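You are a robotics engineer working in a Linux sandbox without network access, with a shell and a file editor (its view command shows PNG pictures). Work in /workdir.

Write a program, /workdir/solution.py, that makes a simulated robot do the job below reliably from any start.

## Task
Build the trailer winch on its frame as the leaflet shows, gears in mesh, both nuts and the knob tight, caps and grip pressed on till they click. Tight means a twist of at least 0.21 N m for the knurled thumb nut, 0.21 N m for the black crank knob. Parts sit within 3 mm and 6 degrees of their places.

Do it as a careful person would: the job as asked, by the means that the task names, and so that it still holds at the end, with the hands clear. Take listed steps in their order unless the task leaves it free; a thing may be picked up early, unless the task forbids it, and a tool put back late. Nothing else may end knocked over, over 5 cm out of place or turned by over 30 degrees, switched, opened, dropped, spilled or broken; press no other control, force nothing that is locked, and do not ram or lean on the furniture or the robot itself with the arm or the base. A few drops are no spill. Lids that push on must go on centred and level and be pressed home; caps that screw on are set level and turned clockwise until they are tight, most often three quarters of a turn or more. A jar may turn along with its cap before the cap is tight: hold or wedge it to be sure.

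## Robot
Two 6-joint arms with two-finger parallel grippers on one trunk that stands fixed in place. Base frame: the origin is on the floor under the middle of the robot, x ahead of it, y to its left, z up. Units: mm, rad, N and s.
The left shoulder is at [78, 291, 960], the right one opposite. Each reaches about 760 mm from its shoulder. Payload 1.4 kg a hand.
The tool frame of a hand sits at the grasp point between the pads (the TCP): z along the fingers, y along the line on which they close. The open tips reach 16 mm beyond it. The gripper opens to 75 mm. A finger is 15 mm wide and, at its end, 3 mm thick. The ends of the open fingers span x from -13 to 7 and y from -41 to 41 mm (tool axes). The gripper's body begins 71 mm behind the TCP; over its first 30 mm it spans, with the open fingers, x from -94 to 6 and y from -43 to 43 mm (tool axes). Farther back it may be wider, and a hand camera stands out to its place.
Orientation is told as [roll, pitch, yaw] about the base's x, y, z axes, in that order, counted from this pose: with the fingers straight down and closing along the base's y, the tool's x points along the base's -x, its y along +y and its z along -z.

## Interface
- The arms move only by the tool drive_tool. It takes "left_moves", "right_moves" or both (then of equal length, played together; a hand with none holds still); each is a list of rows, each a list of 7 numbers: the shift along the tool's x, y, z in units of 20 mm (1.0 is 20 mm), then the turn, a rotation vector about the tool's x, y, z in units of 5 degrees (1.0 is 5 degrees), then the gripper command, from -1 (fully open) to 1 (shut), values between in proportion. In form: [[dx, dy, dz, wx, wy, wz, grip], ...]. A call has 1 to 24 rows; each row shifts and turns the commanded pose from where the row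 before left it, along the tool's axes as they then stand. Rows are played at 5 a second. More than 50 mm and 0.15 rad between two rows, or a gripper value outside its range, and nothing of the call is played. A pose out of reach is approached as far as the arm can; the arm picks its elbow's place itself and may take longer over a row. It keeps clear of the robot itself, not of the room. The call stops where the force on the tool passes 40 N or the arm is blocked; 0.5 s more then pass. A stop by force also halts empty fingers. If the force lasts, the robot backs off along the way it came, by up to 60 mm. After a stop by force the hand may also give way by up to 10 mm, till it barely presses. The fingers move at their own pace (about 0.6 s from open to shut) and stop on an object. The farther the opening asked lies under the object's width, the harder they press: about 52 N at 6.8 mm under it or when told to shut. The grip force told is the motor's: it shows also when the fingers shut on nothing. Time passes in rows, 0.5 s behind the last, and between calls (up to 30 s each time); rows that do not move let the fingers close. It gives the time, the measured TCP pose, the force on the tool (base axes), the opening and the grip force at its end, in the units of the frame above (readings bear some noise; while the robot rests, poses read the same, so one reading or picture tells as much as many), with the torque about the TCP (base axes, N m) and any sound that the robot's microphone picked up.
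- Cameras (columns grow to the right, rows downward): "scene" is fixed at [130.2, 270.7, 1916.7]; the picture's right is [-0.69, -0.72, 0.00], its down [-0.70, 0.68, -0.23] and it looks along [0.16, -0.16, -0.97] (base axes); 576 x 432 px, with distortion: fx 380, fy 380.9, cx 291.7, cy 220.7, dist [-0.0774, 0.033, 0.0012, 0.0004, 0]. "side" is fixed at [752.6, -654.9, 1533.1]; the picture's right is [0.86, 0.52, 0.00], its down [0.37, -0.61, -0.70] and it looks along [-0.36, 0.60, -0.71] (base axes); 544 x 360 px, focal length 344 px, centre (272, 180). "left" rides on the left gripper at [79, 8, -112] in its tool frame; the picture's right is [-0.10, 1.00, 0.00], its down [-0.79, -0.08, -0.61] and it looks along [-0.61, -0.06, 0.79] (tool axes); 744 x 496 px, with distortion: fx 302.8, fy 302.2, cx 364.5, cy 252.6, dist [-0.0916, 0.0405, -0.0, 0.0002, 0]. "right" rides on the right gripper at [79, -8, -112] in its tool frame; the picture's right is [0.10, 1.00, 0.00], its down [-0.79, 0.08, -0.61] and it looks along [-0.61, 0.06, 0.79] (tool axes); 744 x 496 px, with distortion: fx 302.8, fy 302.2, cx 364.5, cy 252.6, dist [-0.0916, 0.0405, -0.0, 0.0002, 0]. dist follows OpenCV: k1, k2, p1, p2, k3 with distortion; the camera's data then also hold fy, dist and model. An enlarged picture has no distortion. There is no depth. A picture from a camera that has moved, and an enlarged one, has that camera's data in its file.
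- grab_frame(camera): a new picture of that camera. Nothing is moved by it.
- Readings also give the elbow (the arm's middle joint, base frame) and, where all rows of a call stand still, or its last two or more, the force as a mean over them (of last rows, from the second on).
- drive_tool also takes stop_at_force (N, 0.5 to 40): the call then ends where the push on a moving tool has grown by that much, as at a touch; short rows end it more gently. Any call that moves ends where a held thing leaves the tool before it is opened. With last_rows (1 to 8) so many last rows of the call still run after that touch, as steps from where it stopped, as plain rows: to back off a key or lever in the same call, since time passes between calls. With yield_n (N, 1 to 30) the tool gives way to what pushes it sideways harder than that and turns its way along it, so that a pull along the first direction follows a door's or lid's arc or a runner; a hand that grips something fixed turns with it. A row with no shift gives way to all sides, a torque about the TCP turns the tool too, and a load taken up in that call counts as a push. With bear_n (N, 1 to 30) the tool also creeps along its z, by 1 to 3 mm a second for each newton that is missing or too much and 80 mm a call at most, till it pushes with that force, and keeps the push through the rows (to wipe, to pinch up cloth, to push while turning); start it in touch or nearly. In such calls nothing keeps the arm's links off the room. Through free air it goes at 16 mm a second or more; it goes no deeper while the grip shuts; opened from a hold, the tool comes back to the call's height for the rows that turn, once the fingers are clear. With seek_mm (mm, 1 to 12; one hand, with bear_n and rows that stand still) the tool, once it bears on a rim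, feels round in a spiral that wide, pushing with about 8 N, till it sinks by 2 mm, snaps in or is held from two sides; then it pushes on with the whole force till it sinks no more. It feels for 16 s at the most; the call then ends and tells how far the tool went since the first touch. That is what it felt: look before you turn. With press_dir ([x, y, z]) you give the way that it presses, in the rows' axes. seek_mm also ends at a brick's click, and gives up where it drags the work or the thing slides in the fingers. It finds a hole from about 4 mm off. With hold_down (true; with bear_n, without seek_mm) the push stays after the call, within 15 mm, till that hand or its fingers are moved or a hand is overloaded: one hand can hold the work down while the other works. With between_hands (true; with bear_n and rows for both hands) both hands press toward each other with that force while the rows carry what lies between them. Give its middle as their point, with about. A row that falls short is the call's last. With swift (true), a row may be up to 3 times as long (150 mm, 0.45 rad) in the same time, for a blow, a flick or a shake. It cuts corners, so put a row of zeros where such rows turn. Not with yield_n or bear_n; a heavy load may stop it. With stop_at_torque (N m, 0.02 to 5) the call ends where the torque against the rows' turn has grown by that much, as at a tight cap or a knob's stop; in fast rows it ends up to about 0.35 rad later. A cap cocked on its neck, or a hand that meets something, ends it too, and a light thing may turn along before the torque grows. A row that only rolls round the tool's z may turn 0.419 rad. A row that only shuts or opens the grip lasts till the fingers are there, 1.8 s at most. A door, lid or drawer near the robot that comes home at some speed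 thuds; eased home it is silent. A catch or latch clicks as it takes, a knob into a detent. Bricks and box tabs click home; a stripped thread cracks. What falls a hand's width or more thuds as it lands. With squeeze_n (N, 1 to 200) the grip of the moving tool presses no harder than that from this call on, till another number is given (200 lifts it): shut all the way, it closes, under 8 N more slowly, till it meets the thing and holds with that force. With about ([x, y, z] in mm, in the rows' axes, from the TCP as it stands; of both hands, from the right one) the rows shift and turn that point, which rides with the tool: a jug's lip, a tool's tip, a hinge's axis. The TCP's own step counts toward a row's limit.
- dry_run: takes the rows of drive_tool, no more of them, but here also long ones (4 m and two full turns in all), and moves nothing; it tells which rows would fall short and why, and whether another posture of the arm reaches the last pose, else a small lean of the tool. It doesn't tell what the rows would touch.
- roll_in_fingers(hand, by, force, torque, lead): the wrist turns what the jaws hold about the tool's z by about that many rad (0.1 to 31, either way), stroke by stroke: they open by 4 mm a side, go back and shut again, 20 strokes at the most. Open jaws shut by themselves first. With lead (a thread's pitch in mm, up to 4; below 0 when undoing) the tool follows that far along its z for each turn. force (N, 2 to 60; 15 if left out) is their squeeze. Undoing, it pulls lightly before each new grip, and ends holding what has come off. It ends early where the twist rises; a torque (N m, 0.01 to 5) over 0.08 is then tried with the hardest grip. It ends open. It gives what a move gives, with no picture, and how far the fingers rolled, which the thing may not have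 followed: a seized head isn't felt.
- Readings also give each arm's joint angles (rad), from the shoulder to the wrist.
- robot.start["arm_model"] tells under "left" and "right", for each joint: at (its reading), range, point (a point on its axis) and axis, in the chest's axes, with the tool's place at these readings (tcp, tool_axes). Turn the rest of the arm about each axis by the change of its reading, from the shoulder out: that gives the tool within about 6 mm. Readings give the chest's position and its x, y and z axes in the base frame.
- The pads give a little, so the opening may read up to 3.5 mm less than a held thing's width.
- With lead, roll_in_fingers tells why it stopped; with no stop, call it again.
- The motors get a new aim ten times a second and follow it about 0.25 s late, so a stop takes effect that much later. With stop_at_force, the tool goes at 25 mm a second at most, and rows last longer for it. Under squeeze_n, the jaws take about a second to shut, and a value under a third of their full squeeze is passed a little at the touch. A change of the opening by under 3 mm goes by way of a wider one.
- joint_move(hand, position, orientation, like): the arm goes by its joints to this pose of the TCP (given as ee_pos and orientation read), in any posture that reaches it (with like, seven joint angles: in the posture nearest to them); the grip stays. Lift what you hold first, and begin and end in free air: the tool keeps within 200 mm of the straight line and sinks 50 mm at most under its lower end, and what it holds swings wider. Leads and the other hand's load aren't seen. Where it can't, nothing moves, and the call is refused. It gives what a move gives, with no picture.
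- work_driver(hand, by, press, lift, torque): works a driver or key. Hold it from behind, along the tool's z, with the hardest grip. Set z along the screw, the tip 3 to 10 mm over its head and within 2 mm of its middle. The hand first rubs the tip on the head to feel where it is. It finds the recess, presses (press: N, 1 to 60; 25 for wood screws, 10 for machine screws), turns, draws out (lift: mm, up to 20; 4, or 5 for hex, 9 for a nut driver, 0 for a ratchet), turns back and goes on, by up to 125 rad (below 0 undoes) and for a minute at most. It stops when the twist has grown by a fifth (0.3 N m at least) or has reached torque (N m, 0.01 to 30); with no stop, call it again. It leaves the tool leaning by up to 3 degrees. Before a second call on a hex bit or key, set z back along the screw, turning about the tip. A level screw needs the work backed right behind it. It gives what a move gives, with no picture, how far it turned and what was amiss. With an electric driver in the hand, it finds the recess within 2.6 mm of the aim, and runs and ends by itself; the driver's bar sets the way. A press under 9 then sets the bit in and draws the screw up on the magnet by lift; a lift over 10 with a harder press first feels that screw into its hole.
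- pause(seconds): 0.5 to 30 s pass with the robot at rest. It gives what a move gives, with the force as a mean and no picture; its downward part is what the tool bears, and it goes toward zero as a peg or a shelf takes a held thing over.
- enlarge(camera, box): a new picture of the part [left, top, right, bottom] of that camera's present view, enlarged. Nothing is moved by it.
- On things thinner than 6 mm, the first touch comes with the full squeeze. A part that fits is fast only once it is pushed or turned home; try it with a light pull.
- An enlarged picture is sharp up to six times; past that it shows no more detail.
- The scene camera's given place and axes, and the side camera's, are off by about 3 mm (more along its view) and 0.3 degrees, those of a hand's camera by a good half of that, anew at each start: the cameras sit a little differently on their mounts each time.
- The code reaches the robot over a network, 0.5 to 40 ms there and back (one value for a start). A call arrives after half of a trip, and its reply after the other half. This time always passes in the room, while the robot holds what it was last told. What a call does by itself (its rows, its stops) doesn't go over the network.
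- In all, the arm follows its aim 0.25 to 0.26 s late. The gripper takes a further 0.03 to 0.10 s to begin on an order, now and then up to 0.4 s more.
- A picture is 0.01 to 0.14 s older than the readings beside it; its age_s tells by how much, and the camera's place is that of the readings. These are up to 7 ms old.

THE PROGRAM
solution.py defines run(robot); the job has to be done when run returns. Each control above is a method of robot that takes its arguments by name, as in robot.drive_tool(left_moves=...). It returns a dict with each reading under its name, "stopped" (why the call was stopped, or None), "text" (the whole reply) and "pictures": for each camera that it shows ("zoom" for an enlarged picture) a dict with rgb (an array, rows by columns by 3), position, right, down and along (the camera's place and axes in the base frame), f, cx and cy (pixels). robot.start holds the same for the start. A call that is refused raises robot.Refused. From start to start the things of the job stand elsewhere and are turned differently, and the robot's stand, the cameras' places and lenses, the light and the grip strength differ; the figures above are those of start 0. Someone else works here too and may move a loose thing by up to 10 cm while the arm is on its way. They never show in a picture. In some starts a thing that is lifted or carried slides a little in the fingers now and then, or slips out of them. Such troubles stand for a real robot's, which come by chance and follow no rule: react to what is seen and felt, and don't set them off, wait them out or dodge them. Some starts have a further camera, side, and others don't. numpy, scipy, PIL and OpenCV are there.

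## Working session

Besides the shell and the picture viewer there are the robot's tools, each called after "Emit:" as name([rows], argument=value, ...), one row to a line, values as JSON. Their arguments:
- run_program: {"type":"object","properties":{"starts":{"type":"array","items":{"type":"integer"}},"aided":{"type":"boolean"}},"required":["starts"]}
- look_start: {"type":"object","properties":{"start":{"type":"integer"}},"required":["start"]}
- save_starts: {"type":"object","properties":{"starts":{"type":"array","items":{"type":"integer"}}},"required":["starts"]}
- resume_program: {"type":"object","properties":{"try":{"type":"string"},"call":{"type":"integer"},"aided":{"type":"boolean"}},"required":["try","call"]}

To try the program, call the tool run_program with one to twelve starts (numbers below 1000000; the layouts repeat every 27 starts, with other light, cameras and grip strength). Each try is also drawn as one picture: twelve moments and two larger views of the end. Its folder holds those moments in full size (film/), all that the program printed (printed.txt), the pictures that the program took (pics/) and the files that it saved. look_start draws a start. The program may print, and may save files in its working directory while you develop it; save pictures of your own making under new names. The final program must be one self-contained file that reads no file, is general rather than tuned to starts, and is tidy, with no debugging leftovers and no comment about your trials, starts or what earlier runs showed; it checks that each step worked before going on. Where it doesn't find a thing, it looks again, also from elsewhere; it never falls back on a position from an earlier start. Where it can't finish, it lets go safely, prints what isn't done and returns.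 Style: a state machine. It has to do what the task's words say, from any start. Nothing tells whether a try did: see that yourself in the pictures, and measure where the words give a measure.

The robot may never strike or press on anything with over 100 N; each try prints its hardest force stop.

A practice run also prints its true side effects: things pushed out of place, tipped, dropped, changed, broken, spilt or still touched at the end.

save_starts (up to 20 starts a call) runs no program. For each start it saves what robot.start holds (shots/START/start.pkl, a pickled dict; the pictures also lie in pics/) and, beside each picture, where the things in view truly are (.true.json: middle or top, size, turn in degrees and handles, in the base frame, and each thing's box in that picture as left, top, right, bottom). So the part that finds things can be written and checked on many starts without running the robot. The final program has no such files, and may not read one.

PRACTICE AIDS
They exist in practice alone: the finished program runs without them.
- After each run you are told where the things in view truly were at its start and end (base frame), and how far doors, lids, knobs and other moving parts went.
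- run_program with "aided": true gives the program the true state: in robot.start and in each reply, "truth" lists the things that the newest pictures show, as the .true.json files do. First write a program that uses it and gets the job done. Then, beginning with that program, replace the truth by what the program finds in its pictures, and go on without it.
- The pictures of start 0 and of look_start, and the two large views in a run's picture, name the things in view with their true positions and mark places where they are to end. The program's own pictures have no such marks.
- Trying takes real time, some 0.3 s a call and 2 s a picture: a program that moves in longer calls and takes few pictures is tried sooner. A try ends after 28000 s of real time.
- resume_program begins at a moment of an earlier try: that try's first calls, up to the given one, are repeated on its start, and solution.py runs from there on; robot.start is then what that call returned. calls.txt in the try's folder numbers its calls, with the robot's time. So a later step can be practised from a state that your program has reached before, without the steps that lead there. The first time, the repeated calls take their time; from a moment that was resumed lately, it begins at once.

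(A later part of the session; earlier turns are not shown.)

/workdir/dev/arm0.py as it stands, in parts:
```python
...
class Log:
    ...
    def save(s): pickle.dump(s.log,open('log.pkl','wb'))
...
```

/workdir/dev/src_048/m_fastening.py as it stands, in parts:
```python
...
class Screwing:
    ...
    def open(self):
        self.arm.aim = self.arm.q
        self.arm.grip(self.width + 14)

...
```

Emit:
run_program(starts=[2064,2077,2000,2001,2002,2003,2004,2005,2006,2007,2008,2009], aided=true)

```text
start 2064: the program ran to its end; ended at 1115 s after 342 calls; force stops 0; side effects: winch plate on the floor; picture: runs/049_start2064/film.png
truly, at the start (base frame, mm): nylon thrust washer middle [371.0, 404.0, 760.0], turned -83.0 degrees; nylon thrust washer middle [379.0, 348.0, 760.0], turned -83.0 degrees; geared strap drum middle [390.0, 695.0, 765.0], turned -2.0 degrees; drum cheek middle [655.0, 499.0, 746.0], turned 2.0 degrees; pinion shaft middle [562.0, 9.0, 809.0], turned -99.0 degrees; ratchet ring middle [660.0, 626.0, 745.0], turned -169.0 degrees; red pawl middle [595.0, -100.0, 745.0], turned -76.0 degrees; spacer tube middle [609.0, -276.0, 775.0], turned 177.0 degrees; spacer tube middle [499.0, -183.0, 775.0], turned -35.0 degrees; upper side plate middle [471.0, 488.0, 756.0], turned -91.0 degrees; bronze bush middle [376.0, 265.0, 746.0], turned 4.0 degrees; winch crank middle [624.0, 211.0, 765.0], turned 95.0 degrees; knurled thumb nut middle [432.0, -14.0, 747.0], turned -117.0 degrees; knurled thumb nut middle [675.0, 74.0, 747.0], turned 113.0 degrees; black crank knob middle [543.0, -307.0, 748.0], turned -25.0 degrees; yellow pawl cap middle [466.0, -143.0, 746.0], turned 18.0 degrees
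truly, at the end (base frame, mm): nylon thrust washer middle [371.0, 404.0, 760.0], turned -83.0 degrees; nylon thrust washer middle [379.0, 348.0, 760.0], turned -83.0 degrees; geared strap drum middle [520.0, 240.0, 789.0], turned -58.0 degrees; drum cheek middle [655.0, 499.0, 746.0], turned 2.0 degrees; pinion shaft middle [562.0, 9.0, 809.0], turned -99.0 degrees; ratchet ring middle [660.0, 626.0, 745.0], turned -169.0 degrees; red pawl middle [595.0, -100.0, 745.0], turned -76.0 degrees; spacer tube middle [520.0, 105.0, 799.0], turned -140.0 degrees; spacer tube middle [520.0, 315.0, 799.0], turned 12.0 degrees; upper side plate middle [247.0, 269.0, 2.0], turned 155.0 degrees; bronze bush middle [376.0, 265.0, 746.0], turned 4.0 degrees; winch crank middle [624.0, 211.0, 765.0], turned 95.0 degrees; knurled thumb nut middle [432.0, -14.0, 747.0], turned -117.0 degrees; knurled thumb nut middle [675.0, 74.0, 747.0], turned 113.0 degrees; black crank knob middle [543.0, -307.0, 748.0], turned -25.0 degrees; yellow pawl cap middle [466.0, -143.0, 746.0], turned 18.0 degrees
The drum is in place.
The tube is in place.
The tube is in place.
Setback: test fall.
Setback: the plate is nowhere to be seen.
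Setback: the plate is nowhere to be seen.
Setback: the plate is nowhere to be seen.
Setback: the plate is nowhere to be seen.

start 2077: the program ran to its end; ended at 310 s after 196 calls; force stops 0; side effects: none; picture: runs/049_start2077/film.png
truly, at the start (base frame, mm): nylon thrust washer middle [356.0, 368.0, 760.0], turned -98.0 degrees; nylon thrust washer middle [348.0, 313.0, 760.0], turned -98.0 degrees; geared strap drum middle [347.0, 189.0, 765.0], turned 6.0 degrees; drum cheek middle [728.0, 442.0, 746.0], turned 45.0 degrees; pinion shaft middle [503.0, -84.0, 809.0], turned -66.0 degrees; ratchet ring middle [616.0, 238.0, 745.0], turned 88.0 degrees; red pawl middle [377.0, 30.0, 745.0], turned 86.0 degrees; spacer tube middle [405.0, -186.0, 775.0], turned -22.0 degrees; spacer tube middle [681.0, 43.0, 775.0], turned 142.0 degrees; upper side plate middle [461.0, 460.0, 756.0], turned -91.0 degrees; bronze bush middle [318.0, 492.0, 746.0], turned -150.0 degrees; winch crank middle [591.0, -217.0, 765.0], turned -91.0 degrees; knurled thumb nut middle [397.0, -92.0, 747.0], turned -42.0 degrees; knurled thumb nut middle [376.0, -304.0, 747.0], turned 39.0 degrees; black crank knob middle [305.0, -159.0, 748.0], turned -163.0 degrees; yellow pawl cap middle [329.0, 93.0, 746.0], turned 170.0 degrees
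truly, at the end (base frame, mm): nylon thrust washer middle [356.0, 368.0, 760.0], turned -98.0 degrees; nylon thrust washer middle [348.0, 313.0, 760.0], turned -98.0 degrees; geared strap drum middle [470.0, 140.0, 789.0], turned 0.0 degrees; drum cheek middle [728.0, 442.0, 746.0], turned 45.0 degrees; pinion shaft middle [503.0, -84.0, 809.0], turned -66.0 degrees; ratchet ring middle [616.0, 238.0, 745.0], turned 88.0 degrees; red pawl middle [377.0, 30.0, 745.0], turned 86.0 degrees; spacer tube middle [470.0, 5.0, 799.0], turned 7.0 degrees; spacer tube middle [470.0, 215.0, 799.0], turned 143.0 degrees; upper side plate middle [470.0, 110.0, 836.0], turned -90.0 degrees; bronze bush middle [318.0, 492.0, 746.0], turned -150.0 degrees; winch crank middle [591.0, -217.0, 765.0], turned -91.0 degrees; knurled thumb nut middle [397.0, -92.0, 747.0], turned -42.0 degrees; knurled thumb nut middle [376.0, -304.0, 747.0], turned 39.0 degrees; black crank knob middle [305.0, -159.0, 748.0], turned -163.0 degrees; yellow pawl cap middle [329.0, 93.0, 746.0], turned 170.0 degrees
The drum is in place.
The tube is in place.
The tube is in place.
Setback: out of reach.
The plate is in place.
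The winch is built.

start 2000: the program ran to its end; ended at 365 s after 215 calls; force stops 0; side effects: none; picture: runs/049_start2000/film.png
truly, at the start (base frame, mm): nylon thrust washer middle [319.0, 336.0, 760.0], turned -114.0 degrees; nylon thrust washer middle [297.0, 285.0, 760.0], turned -114.0 degrees; geared strap drum middle [299.0, 80.0, 765.0], turned -43.0 degrees; drum cheek middle [602.0, 244.0, 746.0], turned 99.0 degrees; pinion shaft middle [488.0, -184.0, 809.0], turned -80.0 degrees; ratchet ring middle [269.0, 429.0, 745.0], turned 118.0 degrees; red pawl middle [576.0, -211.0, 745.0], turned -48.0 degrees; spacer tube middle [429.0, -391.0, 775.0], turned -121.0 degrees; spacer tube middle [615.0, -331.0, 775.0], turned 117.0 degrees; upper side plate middle [417.0, 343.0, 756.0], turned -103.0 degrees; bronze bush middle [361.0, 545.0, 746.0], turned 120.0 degrees; winch crank middle [376.0, -228.0, 765.0], turned -68.0 degrees; knurled thumb nut middle [529.0, -78.0, 747.0], turned -178.0 degrees; knurled thumb nut middle [441.0, -340.0, 747.0], turned -167.0 degrees; black crank knob middle [546.0, -370.0, 748.0], turned 76.0 degrees; yellow pawl cap middle [573.0, -481.0, 746.0], turned -137.0 degrees
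truly, at the end (base frame, mm): nylon thrust washer middle [319.0, 336.0, 760.0], turned -114.0 degrees; nylon thrust washer middle [297.0, 285.0, 760.0], turned -114.0 degrees; geared strap drum middle [299.0, 80.0, 765.0], turned -43.0 degrees; drum cheek middle [602.0, 244.0, 746.0], turned 99.0 degrees; pinion shaft middle [488.0, -184.0, 809.0], turned -80.0 degrees; ratchet ring middle [269.0, 429.0, 745.0], turned 118.0 degrees; red pawl middle [576.0, -211.0, 745.0], turned -48.0 degrees; spacer tube middle [420.0, -95.0, 799.0], turned -121.0 degrees; spacer tube middle [420.0, 115.0, 799.0], turned 163.0 degrees; upper side plate middle [420.0, 9.0, 836.0], turned -90.0 degrees; bronze bush middle [361.0, 545.0, 746.0], turned 120.0 degrees; winch crank middle [376.0, -228.0, 765.0], turned -68.0 degrees; knurled thumb nut middle [529.0, -78.0, 747.0], turned -178.0 degrees; knurled thumb nut middle [441.0, -340.0, 747.0], turned -167.0 degrees; black crank knob middle [546.0, -370.0, 748.0], turned 76.0 degrees; yellow pawl cap middle [573.0, -481.0, 746.0], turned -137.0 degrees
The tube is in place.
The tube is in place.
Setback: test fall.
The plate is in place.
The winch is built.

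start 2001: the program ran to its end; ended at 590 s after 246 calls; force stops 0; side effects: none; picture: runs/049_start2001/film.png
truly, at the start (base frame, mm): nylon thrust washer middle [324.0, 256.0, 760.0], turned -79.0 degrees; nylon thrust washer middle [335.0, 201.0, 760.0], turned -79.0 degrees; geared strap drum middle [602.0, 155.0, 765.0], turned -7.0 degrees; drum cheek middle [620.0, 336.0, 746.0], turned 115.0 degrees; pinion shaft middle [523.0, -190.0, 809.0], turned -121.0 degrees; ratchet ring middle [326.0, 85.0, 745.0], turned -18.0 degrees; red pawl middle [418.0, -336.0, 745.0], turned 147.0 degrees; spacer tube middle [373.0, -7.0, 775.0], turned 81.0 degrees; spacer tube middle [366.0, -311.0, 775.0], turned 1.0 degrees; upper side plate middle [422.0, 372.0, 756.0], turned -92.0 degrees; bronze bush middle [349.0, 470.0, 746.0], turned -128.0 degrees; winch crank middle [404.0, -188.0, 765.0], turned 97.0 degrees; knurled thumb nut middle [602.0, -154.0, 747.0], turned 162.0 degrees; knurled thumb nut middle [572.0, -279.0, 747.0], turned 117.0 degrees; black crank knob middle [512.0, -323.0, 748.0], turned -123.0 degrees; yellow pawl cap middle [461.0, -187.0, 746.0], turned -99.0 degrees
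truly, at the end (base frame, mm): nylon thrust washer middle [324.0, 256.0, 760.0], turned -79.0 degrees; nylon thrust washer middle [335.0, 201.0, 760.0], turned -79.0 degrees; geared strap drum middle [470.0, 90.0, 789.0], turned 10.0 degrees; drum cheek middle [620.0, 336.0, 746.0], turned 115.0 degrees; pinion shaft middle [523.0, -190.0, 809.0], turned -121.0 degrees; ratchet ring middle [326.0, 85.0, 745.0], turned -18.0 degrees; red pawl middle [418.0, -336.0, 745.0], turned 147.0 degrees; spacer tube middle [373.0, -7.0, 775.0], turned 81.0 degrees; spacer tube middle [366.0, -311.0, 775.0], turned 1.0 degrees; upper side plate middle [540.0, 116.0, 776.0], turned -18.0 degrees; bronze bush middle [349.0, 470.0, 746.0], turned -128.0 degrees; winch crank middle [404.0, -188.0, 765.0], turned 97.0 degrees; knurled thumb nut middle [602.0, -154.0, 747.0], turned 162.0 degrees; knurled thumb nut middle [572.0, -279.0, 747.0], turned 117.0 degrees; black crank knob middle [512.0, -323.0, 748.0], turned -123.0 degrees; yellow pawl cap middle [461.0, -187.0, 746.0], turned -99.0 degrees
The drum is in place.
Setback: test fall.
Setback: the fingers missed the plate.
Setback: the fingers missed the plate.
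Setback: out of reach.
Setback: out of reach.

start 2002: the program ran to its end; ended at 274 s after 163 calls; force stops 0; side effects: none; picture: runs/049_start2002/film.png
truly, at the start (base frame, mm): nylon thrust washer middle [343.0, 438.0, 760.0], turned -85.0 degrees; nylon thrust washer middle [348.0, 383.0, 760.0], turned -85.0 degrees; geared strap drum middle [593.0, 175.0, 765.0], turned 100.0 degrees; drum cheek middle [538.0, 420.0, 746.0], turned -92.0 degrees; pinion shaft middle [606.0, -44.0, 809.0], turned -127.0 degrees; ratchet ring middle [350.0, 312.0, 745.0], turned -64.0 degrees; red pawl middle [713.0, -199.0, 745.0], turned -38.0 degrees; spacer tube middle [357.0, 33.0, 775.0], turned -83.0 degrees; spacer tube middle [594.0, -146.0, 775.0], turned 78.0 degrees; upper side plate middle [441.0, 490.0, 756.0], turned -88.0 degrees; bronze bush middle [331.0, 518.0, 746.0], turned -2.0 degrees; winch crank middle [336.0, 179.0, 765.0], turned 103.0 degrees; knurled thumb nut middle [355.0, -92.0, 747.0], turned 44.0 degrees; knurled thumb nut middle [460.0, -255.0, 747.0], turned -10.0 degrees; black crank knob middle [435.0, -71.0, 748.0], turned -75.0 degrees; yellow pawl cap middle [642.0, -311.0, 746.0], turned 176.0 degrees
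truly, at the end (base frame, mm): nylon thrust washer middle [343.0, 438.0, 760.0], turned -85.0 degrees; nylon thrust washer middle [348.0, 383.0, 760.0], turned -85.0 degrees; geared strap drum middle [470.0, 190.0, 789.0], turned 68.0 degrees; drum cheek middle [538.0, 420.0, 746.0], turned -92.0 degrees; pinion shaft middle [606.0, -44.0, 809.0], turned -127.0 degrees; ratchet ring middle [350.0, 312.0, 745.0], turned -64.0 degrees; red pawl middle [713.0, -199.0, 745.0], turned -38.0 degrees; spacer tube middle [357.0, 33.0, 775.0], turned -83.0 degrees; spacer tube middle [594.0, -146.0, 775.0], turned 78.0 degrees; upper side plate middle [470.0, 160.0, 817.0], turned -90.0 degrees; bronze bush middle [331.0, 518.0, 746.0], turned -2.0 degrees; winch crank middle [336.0, 179.0, 765.0], turned 103.0 degrees; knurled thumb nut middle [355.0, -92.0, 747.0], turned 44.0 degrees; knurled thumb nut middle [460.0, -255.0, 747.0], turned -10.0 degrees; black crank knob middle [435.0, -71.0, 748.0], turned -75.0 degrees; yellow pawl cap middle [642.0, -311.0, 746.0], turned 176.0 degrees
The drum is in place.
Setback: test fall.
fitted

start 2003: the program ran to its end; ended at 417 s after 220 calls; force stops 0; side effects: none; picture: runs/049_start2003/film.png
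truly, at the start (base frame, mm): nylon thrust washer middle [346.0, 351.0, 760.0], turned -116.0 degrees; nylon thrust washer middle [322.0, 300.0, 760.0], turned -116.0 degrees; geared strap drum middle [583.0, 273.0, 765.0], turned 116.0 degrees; drum cheek middle [553.0, 553.0, 746.0], turned -3.0 degrees; pinion shaft middle [523.0, -36.0, 809.0], turned -98.0 degrees; ratchet ring middle [498.0, 673.0, 745.0], turned 131.0 degrees; red pawl middle [516.0, -172.0, 745.0], turned -81.0 degrees; spacer tube middle [604.0, 162.0, 775.0], turned 114.0 degrees; spacer tube middle [722.0, -247.0, 775.0], turned 19.0 degrees; upper side plate middle [438.0, 469.0, 756.0], turned -98.0 degrees; bronze bush middle [526.0, 424.0, 746.0], turned -4.0 degrees; winch crank middle [411.0, -102.0, 765.0], turned -36.0 degrees; knurled thumb nut middle [361.0, 199.0, 747.0], turned -54.0 degrees; knurled thumb nut middle [401.0, -219.0, 747.0], turned -163.0 degrees; black crank knob middle [604.0, -258.0, 748.0], turned 91.0 degrees; yellow pawl cap middle [643.0, -136.0, 746.0], turned 85.0 degrees
truly, at the end (base frame, mm): nylon thrust washer middle [346.0, 351.0, 760.0], turned -116.0 degrees; nylon thrust washer middle [322.0, 300.0, 760.0], turned -116.0 degrees; geared strap drum middle [470.0, 190.0, 789.0], turned 123.0 degrees; drum cheek middle [553.0, 553.0, 746.0], turned -3.0 degrees; pinion shaft middle [523.0, -36.0, 809.0], turned -98.0 degrees; ratchet ring middle [498.0, 673.0, 745.0], turned 131.0 degrees; red pawl middle [516.0, -172.0, 745.0], turned -81.0 degrees; spacer tube middle [646.0, 199.0, 749.0], turned -60.0 degrees; spacer tube middle [722.0, -247.0, 775.0], turned 19.0 degrees; upper side plate middle [564.0, 216.0, 742.0], turned -83.0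 degrees; bronze bush middle [526.0, 424.0, 746.0], turned -4.0 degrees; winch crank middle [411.0, -102.0, 765.0], turned -36.0 degrees; knurled thumb nut middle [361.0, 199.0, 747.0], turned -54.0 degrees; knurled thumb nut middle [401.0, -219.0, 747.0], turned -163.0 degrees; black crank knob middle [604.0, -258.0, 748.0], turned 91.0 degrees; yellow pawl cap middle [643.0, -136.0, 746.0], turned 85.0 degrees
The drum is in place.
Setback: test fall.
Setback: something is in the hand's way.
Setback: the plate is out of reach.
Setback: the plate is out of reach.
Setback: the plate is out of reach.

start 2004: the program ran to its end; ended at 362 s after 170 calls; force stops 0; side effects: none; picture: runs/049_start2004/film.png
truly, at the start (base frame, mm): nylon thrust washer middle [266.0, 353.0, 760.0], turned -90.0 degrees; nylon thrust washer middle [266.0, 297.0, 760.0], turned -90.0 degrees; geared strap drum middle [263.0, 149.0, 765.0], turned 125.0 degrees; drum cheek middle [689.0, 400.0, 746.0], turned -122.0 degrees; pinion shaft middle [485.0, -171.0, 809.0], turned -55.0 degrees; ratchet ring middle [532.0, 151.0, 745.0], turned -53.0 degrees; red pawl middle [310.0, -315.0, 745.0], turned 103.0 degrees; spacer tube middle [271.0, 15.0, 775.0], turned -131.0 degrees; spacer tube middle [361.0, -425.0, 775.0], turned 136.0 degrees; upper side plate middle [395.0, 398.0, 756.0], turned -103.0 degrees; bronze bush middle [292.0, 445.0, 746.0], turned 37.0 degrees; winch crank middle [317.0, -130.0, 765.0], turned -179.0 degrees; knurled thumb nut middle [572.0, -391.0, 747.0], turned -10.0 degrees; knurled thumb nut middle [546.0, 70.0, 747.0], turned -111.0 degrees; black crank knob middle [416.0, -258.0, 748.0], turned 77.0 degrees; yellow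 pawl cap middle [553.0, -225.0, 746.0], turned 102.0 degrees
truly, at the end (base frame, mm): nylon thrust washer middle [266.0, 353.0, 760.0], turned -90.0 degrees; nylon thrust washer middle [266.0, 297.0, 760.0], turned -90.0 degrees; geared strap drum middle [263.0, 149.0, 765.0], turned 125.0 degrees; drum cheek middle [689.0, 400.0, 746.0], turned -122.0 degrees; pinion shaft middle [485.0, -171.0, 809.0], turned -55.0 degrees; ratchet ring middle [532.0, 151.0, 745.0], turned -53.0 degrees; red pawl middle [310.0, -315.0, 745.0], turned 103.0 degrees; spacer tube middle [271.0, 15.0, 775.0], turned -131.0 degrees; spacer tube middle [361.0, -425.0, 775.0], turned 136.0 degrees; upper side plate middle [350.0, 43.0, 762.0], turned -108.0 degrees; bronze bush middle [292.0, 445.0, 746.0], turned 37.0 degrees; winch crank middle [317.0, -130.0, 765.0], turned -179.0 degrees; knurled thumb nut middle [572.0, -391.0, 747.0], turned -10.0 degrees; knurled thumb nut middle [546.0, 70.0, 747.0], turned -111.0 degrees; black crank knob middle [416.0, -258.0, 748.0], turned 77.0 degrees; yellow pawl cap middle [553.0, -225.0, 746.0], turned 102.0 degrees
Setback: test fall.
Setback: the plate is not in sight.
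Setback: the plate is not in sight.
Setback: the plate is not in sight.
Setback: the plate is not in sight.

start 2005: the program ran to its end; ended at 217 s after 115 calls; force stops 0; side effects: none; picture: runs/049_start2005/film.png
truly, at the start (base frame, mm): nylon thrust washer middle [340.0, 508.0, 760.0], turned -87.0 degrees; nylon thrust washer middle [343.0, 452.0, 760.0], turned -87.0 degrees; geared strap drum middle [591.0, 279.0, 765.0], turned -86.0 degrees; drum cheek middle [590.0, 435.0, 746.0], turned 180.0 degrees; pinion shaft middle [624.0, 53.0, 809.0], turned -117.0 degrees; ratchet ring middle [456.0, 711.0, 745.0], turned -151.0 degrees; red pawl middle [688.0, -136.0, 745.0], turned -95.0 degrees; spacer tube middle [280.0, 54.0, 775.0], turned -64.0 degrees; spacer tube middle [480.0, -94.0, 775.0], turned -161.0 degrees; upper side plate middle [440.0, 523.0, 756.0], turned -89.0 degrees; bronze bush middle [561.0, 572.0, 746.0], turned -165.0 degrees; winch crank middle [339.0, 190.0, 765.0], turned 120.0 degrees; knurled thumb nut middle [388.0, 35.0, 747.0], turned -57.0 degrees; knurled thumb nut middle [362.0, -67.0, 747.0], turned 109.0 degrees; black crank knob middle [304.0, -57.0, 748.0], turned -137.0 degrees; yellow pawl cap middle [331.0, -220.0, 746.0], turned -43.0 degrees
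truly, at the end (base frame, mm): nylon thrust washer middle [340.0, 508.0, 760.0], turned -87.0 degrees; nylon thrust washer middle [343.0, 452.0, 760.0], turned -87.0 degrees; geared strap drum middle [591.0, 279.0, 765.0], turned -86.0 degrees; drum cheek middle [590.0, 435.0, 746.0], turned 180.0 degrees; pinion shaft middle [624.0, 53.0, 809.0], turned -117.0 degrees; ratchet ring middle [456.0, 711.0, 745.0], turned -151.0 degrees; red pawl middle [688.0, -136.0, 745.0], turned -95.0 degrees; spacer tube middle [280.0, 54.0, 775.0], turned -64.0 degrees; spacer tube middle [480.0, -94.0, 775.0], turned -161.0 degrees; upper side plate middle [470.0, 210.0, 784.0], turned -90.0 degrees; bronze bush middle [561.0, 572.0, 746.0], turned -165.0 degrees; winch crank middle [339.0, 190.0, 765.0], turned 120.0 degrees; knurled thumb nut middle [388.0, 35.0, 747.0], turned -57.0 degrees; knurled thumb nut middle [362.0, -67.0, 747.0], turned 109.0 degrees; black crank knob middle [304.0, -57.0, 748.0], turned -137.0 degrees; yellow pawl cap middle [331.0, -220.0, 746.0], turned -43.0 degrees
Setback: test fall.
fitted

start 2006: the program ran to its end; ended at 205 s after 132 calls; force stops 0; side effects: none; picture: runs/049_start2006/film.png
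truly, at the start (base frame, mm): nylon thrust washer middle [337.0, 396.0, 760.0], turned -110.0 degrees; nylon thrust washer middle [318.0, 343.0, 760.0], turned -110.0 degrees; geared strap drum middle [563.0, 404.0, 765.0], turned 114.0 degrees; drum cheek middle [680.0, 554.0, 746.0], turned -59.0 degrees; pinion shaft middle [430.0, -81.0, 809.0], turned -104.0 degrees; ratchet ring middle [329.0, 655.0, 745.0], turned -20.0 degrees; red pawl middle [558.0, 17.0, 745.0], turned -81.0 degrees; spacer tube middle [470.0, -176.0, 775.0], turned 97.0 degrees; spacer tube middle [370.0, 48.0, 775.0], turned -105.0 degrees; upper side plate middle [424.0, 470.0, 756.0], turned -83.0 degrees; bronze bush middle [326.0, 499.0, 746.0], turned -93.0 degrees; winch crank middle [627.0, 33.0, 765.0], turned -85.0 degrees; knurled thumb nut middle [608.0, 209.0, 747.0], turned -91.0 degrees; knurled thumb nut middle [335.0, 153.0, 747.0], turned 49.0 degrees; black crank knob middle [395.0, -280.0, 748.0], turned -78.0 degrees; yellow pawl cap middle [588.0, -286.0, 746.0], turned 11.0 degrees
truly, at the end (base frame, mm): nylon thrust washer middle [470.0, 190.0, 765.0], turned -170.0 degrees; nylon thrust washer middle [328.0, -13.0, 741.0], turned 147.0 degrees; geared strap drum middle [563.0, 404.0, 765.0], turned 114.0 degrees; drum cheek middle [680.0, 554.0, 746.0], turned -59.0 degrees; pinion shaft middle [430.0, -81.0, 809.0], turned -104.0 degrees; ratchet ring middle [329.0, 655.0, 745.0], turned -20.0 degrees; red pawl middle [558.0, 17.0, 745.0], turned -81.0 degrees; spacer tube middle [470.0, -176.0, 775.0], turned 97.0 degrees; spacer tube middle [370.0, 48.0, 775.0], turned -105.0 degrees; upper side plate middle [424.0, 470.0, 756.0], turned -83.0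 degrees; bronze bush middle [326.0, 499.0, 746.0], turned -93.0 degrees; winch crank middle [627.0, 33.0, 765.0], turned -85.0 degrees; knurled thumb nut middle [608.0, 209.0, 747.0], turned -91.0 degrees; knurled thumb nut middle [335.0, 153.0, 747.0], turned 49.0 degrees; black crank knob middle [395.0, -280.0, 748.0], turned -78.0 degrees; yellow pawl cap middle [588.0, -286.0, 746.0], turned 11.0 degrees
Setback: test fall.
The washer is in place.
The winch is built.

start 2007: the program ran to its end; ended at 159 s after 94 calls; force stops 0; side effects: none; picture: runs/049_start2007/film.png
truly, at the start (base frame, mm): nylon thrust washer middle [344.0, 407.0, 760.0], turned -73.0 degrees; nylon thrust washer middle [361.0, 354.0, 760.0], turned -73.0 degrees; geared strap drum middle [579.0, 381.0, 765.0], turned -82.0 degrees; drum cheek middle [586.0, 603.0, 746.0], turned 56.0 degrees; pinion shaft middle [525.0, -62.0, 809.0], turned -91.0 degrees; ratchet ring middle [334.0, 530.0, 745.0], turned 18.0 degrees; red pawl middle [345.0, -174.0, 745.0], turned -3.0 degrees; spacer tube middle [375.0, 90.0, 775.0], turned -173.0 degrees; spacer tube middle [381.0, 15.0, 775.0], turned -168.0 degrees; upper side plate middle [459.0, 448.0, 756.0], turned -88.0 degrees; bronze bush middle [611.0, 504.0, 746.0], turned 138.0 degrees; winch crank middle [611.0, 16.0, 765.0], turned -93.0 degrees; knurled thumb nut middle [352.0, 160.0, 747.0], turned 46.0 degrees; knurled thumb nut middle [714.0, -58.0, 747.0], turned -146.0 degrees; black crank knob middle [675.0, -136.0, 748.0], turned -97.0 degrees; yellow pawl cap middle [520.0, -288.0, 746.0], turned 54.0 degrees
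truly, at the end (base frame, mm): nylon thrust washer middle [344.0, 407.0, 760.0], turned -73.0 degrees; nylon thrust washer middle [470.0, 190.0, 765.0], turned -16.0 degrees; geared strap drum middle [579.0, 381.0, 765.0], turned -82.0 degrees; drum cheek middle [586.0, 603.0, 746.0], turned 56.0 degrees; pinion shaft middle [525.0, -62.0, 809.0], turned -91.0 degrees; ratchet ring middle [334.0, 530.0, 745.0], turned 18.0 degrees; red pawl middle [345.0, -174.0, 745.0], turned -3.0 degrees; spacer tube middle [375.0, 90.0, 775.0], turned -173.0 degrees; spacer tube middle [381.0, 15.0, 775.0], turned -168.0 degrees; upper side plate middle [459.0, 448.0, 756.0], turned -88.0 degrees; bronze bush middle [611.0, 504.0, 746.0], turned 138.0 degrees; winch crank middle [611.0, 16.0, 765.0], turned -93.0 degrees; knurled thumb nut middle [352.0, 160.0, 747.0], turned 46.0 degrees; knurled thumb nut middle [714.0, -58.0, 747.0], turned -146.0 degrees; black crank knob middle [675.0, -136.0, 748.0], turned -97.0 degrees; yellow pawl cap middle [520.0, -288.0, 746.0], turned 54.0 degrees
Setback: out of reach.
The washer is in place.
The winch is built.

start 2008: the program ran to its end; ended at 1022 s after 230 calls; force stops 0; side effects: winch plate is still touched; picture: runs/049_start2008/film.png
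truly, at the start (base frame, mm): nylon thrust washer middle [353.0, 233.0, 760.0], turned -85.0 degrees; nylon thrust washer middle [358.0, 177.0, 760.0], turned -85.0 degrees; geared strap drum middle [580.0, 263.0, 765.0], turned -15.0 degrees; drum cheek middle [585.0, 388.0, 746.0], turned -101.0 degrees; pinion shaft middle [596.0, -184.0, 809.0], turned -67.0 degrees; ratchet ring middle [329.0, 82.0, 745.0], turned 172.0 degrees; red pawl middle [340.0, -21.0, 745.0], turned 114.0 degrees; spacer tube middle [598.0, -34.0, 775.0], turned -147.0 degrees; spacer tube middle [321.0, -357.0, 775.0], turned -158.0 degrees; upper side plate middle [440.0, 341.0, 756.0], turned -88.0 degrees; bronze bush middle [317.0, 480.0, 746.0], turned 60.0 degrees; winch crank middle [424.0, -272.0, 765.0], turned -98.0 degrees; knurled thumb nut middle [316.0, -156.0, 747.0], turned -2.0 degrees; knurled thumb nut middle [591.0, -115.0, 747.0], turned 144.0 degrees; black crank knob middle [401.0, -404.0, 748.0], turned 135.0 degrees; yellow pawl cap middle [497.0, -175.0, 746.0], turned 26.0 degrees
truly, at the end (base frame, mm): nylon thrust washer middle [353.0, 233.0, 760.0], turned -85.0 degrees; nylon thrust washer middle [358.0, 177.0, 760.0], turned -85.0 degrees; geared strap drum middle [580.0, 263.0, 765.0], turned -15.0 degrees; drum cheek middle [585.0, 388.0, 746.0], turned -101.0 degrees; pinion shaft middle [596.0, -184.0, 809.0], turned -67.0 degrees; ratchet ring middle [329.0, 82.0, 745.0], turned 172.0 degrees; red pawl middle [340.0, -21.0, 745.0], turned 114.0 degrees; spacer tube middle [598.0, -34.0, 775.0], turned -147.0 degrees; spacer tube middle [321.0, -357.0, 775.0], turned -158.0 degrees; upper side plate middle [104.0, -91.0, 160.0], turned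 147.0 degrees; bronze bush middle [317.0, 480.0, 746.0], turned 60.0 degrees; winch crank middle [424.0, -272.0, 765.0], turned -98.0 degrees; knurled thumb nut middle [325.0, -150.0, 747.0], turned 10.0 degrees; knurled thumb nut middle [591.0, -115.0, 747.0], turned 144.0 degrees; black crank knob middle [401.0, -404.0, 748.0], turned 135.0 degrees; yellow pawl cap middle [497.0, -175.0, 746.0], turned 26.0 degrees
Setback: test fall.
Setback: the plate is nowhere to be seen.
Setback: the plate is nowhere to be seen.
Setback: the plate is nowhere to be seen.
Setback: the plate is nowhere to be seen.

start 2009: the program ran to its end; ended at 511 s after 258 calls; force stops 0; side effects: none; picture: runs/049_start2009/film.png
truly, at the start (base frame, mm): nylon thrust washer middle [324.0, 428.0, 760.0], turned -82.0 degrees; nylon thrust washer middle [332.0, 373.0, 760.0], turned -82.0 degrees; geared strap drum middle [573.0, 366.0, 765.0], turned 95.0 degrees; drum cheek middle [372.0, 660.0, 746.0], turned -112.0 degrees; pinion shaft middle [486.0, -57.0, 809.0], turned -68.0 degrees; ratchet ring middle [464.0, 655.0, 745.0], turned -116.0 degrees; red pawl middle [520.0, -135.0, 745.0], turned -108.0 degrees; spacer tube middle [462.0, -163.0, 775.0], turned 28.0 degrees; spacer tube middle [397.0, -33.0, 775.0], turned -25.0 degrees; upper side plate middle [438.0, 448.0, 756.0], turned -95.0 degrees; bronze bush middle [349.0, 503.0, 746.0], turned -169.0 degrees; winch crank middle [313.0, 45.0, 765.0], turned -80.0 degrees; knurled thumb nut middle [328.0, 154.0, 747.0], turned 16.0 degrees; knurled thumb nut middle [320.0, 302.0, 747.0], turned 14.0 degrees; black crank knob middle [398.0, -257.0, 748.0], turned 30.0 degrees; yellow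 pawl cap middle [287.0, -182.0, 746.0], turned -141.0 degrees
truly, at the end (base frame, mm): nylon thrust washer middle [324.0, 428.0, 760.0], turned -82.0 degrees; nylon thrust washer middle [332.0, 373.0, 760.0], turned -82.0 degrees; geared strap drum middle [470.0, 190.0, 789.0], turned 75.0 degrees; drum cheek middle [372.0, 660.0, 746.0], turned -112.0 degrees; pinion shaft middle [486.0, -57.0, 809.0], turned -68.0 degrees; ratchet ring middle [464.0, 655.0, 745.0], turned -116.0 degrees; red pawl middle [520.0, -135.0, 745.0], turned -108.0 degrees; spacer tube middle [462.0, -163.0, 775.0], turned 28.0 degrees; spacer tube middle [470.0, 265.0, 799.0], turned 34.0 degrees; upper side plate middle [559.0, 180.0, 742.0], turned -91.0 degrees; bronze bush middle [349.0, 503.0, 746.0], turned -169.0 degrees; winch crank middle [313.0, 45.0, 765.0], turned -80.0 degrees; knurled thumb nut middle [328.0, 154.0, 747.0], turned 16.0 degrees; knurled thumb nut middle [320.0, 302.0, 747.0], turned 14.0 degrees; black crank knob middle [398.0, -257.0, 748.0], turned 30.0 degrees; yellow pawl cap middle [287.0, -182.0, 746.0], turned -141.0 degrees
The drum is in place.
The tube is in place.
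Setback: test fall.
Setback: the plate is out of reach.
Setback: the plate is out of reach.
Setback: the plate is out of reach.
Setback: the plate is out of reach.
```

```bash
cd /workdir && python3 dev/build.py; for s in 2001 2004 2003; do echo == $s; sed -n '/LET FALL/,$p' runs/049_start$s/notes.txt | grep -E "RESTS|TRUTH|plan|->|width|take err|sink|Stopped|Lost|line [0-9]+, in (reach|close|take|fetch|exam)" | cut -c1-190 | head -42; done; python3 - <<'E'
from PIL import Image
import glob
W=Image.new('RGB',(4*500,2*334))
for r,s in enumerate((2001,2004)):
    F=sorted(glob.glob(f'/workdir/runs/049_start{s}/ov/*plate*.jpg'))[3:7]
    for c,f in enumerate(F): W.paste(Image.open(f).convert('RGB').resize((500,334)),(c*500,r*334))
W.save('/workdir/view/n002.png')
E
```

```text
3230 lines; longest 118 ; unused: [] ; leftovers: []
twice set()
== 2001
[102 166] MISHAP Lost('test fall') 
[132 214]   RESTS plate [(160, 10, -11), (159, 0, 0), (142, 20, -11), (132, 10, 169), (3, 30, -11)] first (0, 0, -149)
[133 214]      TRUTH plate err [-1.19 -2.57  7.8 ] yaw -0.2 [527.0, 128.0, 783.0] [755.0, 812.0] lean 16.5
[133 214] plan plate take 2.0 put 0.1 direct 2.1
[133 214]   -> left tilt 20 cost 2.1 True heading -15 -90 [525.68 125.98 788.88] [473.45  58.79 834.11]
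[136 242]      TRUTH plate err [-2.28 -2.69  7.78] yaw -1.1 [527.0, 128.0, 783.0] [755.0, 812.0] lean 16.6
[139 245]      TRUTH plate err [-1.76 -3.39  7.18] yaw -1.3 [527.0, 128.0, 783.0] [755.0, 812.0] lean 16.6
[142 250]   sink 6.4 left 0.5
[142 250]   take err [ 0.43  2.05 -0.12]
[143 253]   width 0.1 of 48 [-6.12  9.93 -7.2 ]
[143 253] MISHAP Lost('the fingers missed the plate') 
[171 294]   RESTS plate [(157, 10, -13), (151, 0, 0), (148, 20, -13), (1, 30, -13), (0, 30, 167)] first (0, 0, -58)
[172 294]      TRUTH plate err [-2.67 -3.57  8.92] yaw -0.1 [528.0, 126.0, 782.0] [742.0, 822.0] lean 18.5
[172 294] plan plate take 3.7 put 0.1 direct 3.9
[172 294]   -> left tilt 20 cost 3.9 True heading -17 -90 [525.04 123.   789.02] [473.48  58.85 834.1 ]
[175 317]      TRUTH plate err [-0.88 -2.65  8.81] yaw -0.9 [528.0, 126.0, 782.0] [742.0, 822.0] lean 18.7
[178 320]      TRUTH plate err [-0.74 -2.52  8.86] yaw -0.9 [528.0, 126.0, 782.0] [742.0, 822.0] lean 18.8
[182 327]   sink 5.6 left 1.5
[183 328]   sink 5.6 left -3.3
[183 328]   take err [ 0.84 -0.9   3.04]
[184 331]   width 11.8 of 48 [-10.03   4.02 -15.59]
[184 331] MISHAP Lost('the fingers missed the plate') 
[216 466] MISHAP Stopped('out of reach') 
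[246 590] MISHAP Stopped('out of reach') 
== 2004
[54 101] MISHAP Lost('test fall') 
[81 146]   RESTS plate [(90, 0, 0), (85, 10, -109), (54, 0, 168), (18, 10, 71), (9, 30, -109)] first (54, 0, 168)
[82 146]      TRUTH plate err [-3.16  5.12 10.  ] yaw -0.6 [350.0, 43.0, 762.0] [740.0, 783.0] lean 0.0
[83 146]      TRUTH plate err [-22.32  -4.5    9.01] yaw 1.3 [350.0, 43.0, 762.0] [740.0, 783.0] lean 9.8
[83 146] plan plate take 1.1 put 0.0 direct 1.6
[83 146]   -> left tilt 35 cost 1.6 True heading -107 -90 [327.82  38.82 769.04] [419.66  64.22 833.96]
[86 170]      TRUTH plate err [-22.32  -4.5    9.01] yaw 1.3 [350.0, 43.0, 762.0] [740.0, 783.0] lean 9.8
[87 170]      TRUTH plate err [-22.32  -4.5    9.01] yaw 1.3 [350.0, 43.0, 762.0] [740.0, 783.0] lean 9.8
[87 170] MISHAP Lost('the plate is not in sight') 
[111 219]   RESTS plate [(89, 0, 0), (56, 0, 168), (19, 10, 71), (10, 30, -109), (10, 20, -109)] first (56, 0, 168)
[112 219]      TRUTH plate err [-3.16  5.12 10.  ] yaw -0.6 [350.0, 43.0, 762.0] [740.0, 783.0] lean 0.0
[113 219]      TRUTH plate err [-3.16  5.12 10.  ] yaw -0.6 [350.0, 43.0, 762.0] [740.0, 783.0] lean 0.0
[113 219] MISHAP Lost('the plate is not in sight') 
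[138 277]   RESTS plate [(97, 0, 0), (89, 10, -109), (57, 0, 169), (22, 10, 71), (12, 20, -109)] first (57, 0, 169)
[139 277]      TRUTH plate err [-3.16  5.13 10.  ] yaw -0.6 [350.0, 43.0, 762.0] [740.0, 783.0] lean 0.0
[140 277]      TRUTH plate err [-22.53  -2.51   9.8 ] yaw 3.7 [350.0, 43.0, 762.0] [740.0, 783.0] lean 10.1
[140 277] plan plate take 1.2 put 0.0 direct 2.2
[140 277]   -> left tilt 35 cost 2.2 True heading -105 -90 [327.62  40.81 769.83] [419.68  64.23 833.96]
[143 303]      TRUTH plate err [-22.53  -2.51   9.8 ] yaw 3.7 [350.0, 43.0, 762.0] [740.0, 783.0] lean 10.1
[144 303]      TRUTH plate err [-22.53  -2.51   9.8 ] yaw 3.7 [350.0, 43.0, 762.0] [740.0, 783.0] lean 10.1
[144 303] MISHAP Lost('the plate is not in sight') 
[168 344]   RESTS plate [(91, 0, 0), (86, 10, -109), (56, 0, 168), (29, 10, 71), (12, 20, -109)] first (56, 0, 168)
[169 344]      TRUTH plate err [-3.16  5.12 10.  ] yaw -0.6 [350.0, 43.0, 762.0] [740.0, 783.0] lean 0.0
[170 344]      TRUTH plate err [-3.16  5.12 10.  ] yaw -0.6 [350.0, 43.0, 762.0] [740.0, 783.0] lean 0.0
[170 344] MISHAP Lost('the plate is not in sight') 
== 2003
[99 160] MISHAP Lost('test fall') 
[124 201]   RESTS plate [(75, 0, 157), (75, 0, 0), (37, 20, -82), (26, 10, -82), (18, 10, 98)] first (75, 0, 157)
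[125 201]      TRUTH plate err [2.24 0.2  0.45] yaw -0.2 [567.0, 223.0, 742.0] [740.0, 744.0] lean 0.2
[125 201] plan plate take 15.9 put 0.1 direct 16.0
[125 201]   -> left tilt 0 cost 16.0 True heading 98 90 [569.24 223.21 740.45] [471.6  161.63 834.07]
[129 230]      TRUTH plate err [2.14 0.95 0.49] yaw -0.2 [567.0, 223.0, 742.0] [740.0, 744.0] lean 0.1
[132 232]      TRUTH plate err [2.16 1.33 0.51] yaw -0.1 [567.0, 223.0, 742.0] [740.0, 744.0] lean 0.0
[136 240]   sink 5.2 left 3.6
[137 240]   sink 5.2 left 2.7
[138 241]   sink 5.2 left 1.0
[138 241]   take err [ 0.46 -0.69 -0.99]
[139 243]   width 47.8 of 48 [ 1.32  0.43 -0.93]
[142 246]      TRUTH plate err [1.28 0.34 3.35] yaw -0.2 [565.0, 222.0, 752.0] [740.0, 763.0] lean 3.4
[149 260]      TRUTH plate err [ -3.91 -20.05  54.  ] yaw -5.7 [534.0, 194.0, 822.0] [740.0, 905.0] lean 12.3
[152 268] MISHAP Stopped("something is in the hand's way") 
[164 287]      TRUTH plate err [1.54 1.84 1.11] yaw 0.4 [558.0, 219.0, 756.0] [740.0, 772.0] lean 6.1
[166 290]   sink 12.1 left 9.7
[167 291]   sink 12.1 left 8.8
[168 292]   sink 12.1 left 4.4
[170 294] plan plate take inf put 0.1 direct inf
[170 294]   -> left tilt 20 cost inf True heading -83 -90 [565.82 218.03 740.45] [471.51 161.63 834.06]
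[170 294] MISHAP Stopped('the plate is out of reach') 
[194 334]   RESTS plate [(95, 0, 154), (95, 0, 0), (59, 10, -83), (29, 20, -83), (21, 10, 97)] first (95, 0, 154)
[195 334]      TRUTH plate err [1.98 0.6  0.59] yaw -0.2 [564.0, 216.0, 742.0] [740.0, 744.0] lean 0.3
[195 334] plan plate take inf put 0.1 direct inf
[195 334]   -> left tilt 20 cost inf True heading -83 -90 [565.99 216.61 740.59] [471.5  161.64 834.06]
[195 334] MISHAP Stopped('the plate is out of reach') 
[219 396]   RESTS plate [(97, 0, 154), (97, 0, 0), (60, 10, -83), (26, 20, -83), (20, 30, 97)] first (97, 0, 154)
[220 396]      TRUTH plate err [1.92 0.8  0.53] yaw -0.1 [564.0, 216.0, 742.0] [740.0, 744.0] lean 0.3
[220 396] plan plate take inf put 0.1 direct inf
[220 396]   -> left tilt 20 cost inf True heading -83 -90 [565.92 216.81 740.53] [471.5  161.65 834.06]
[220 396] MISHAP Stopped('the plate is out of reach') 
```

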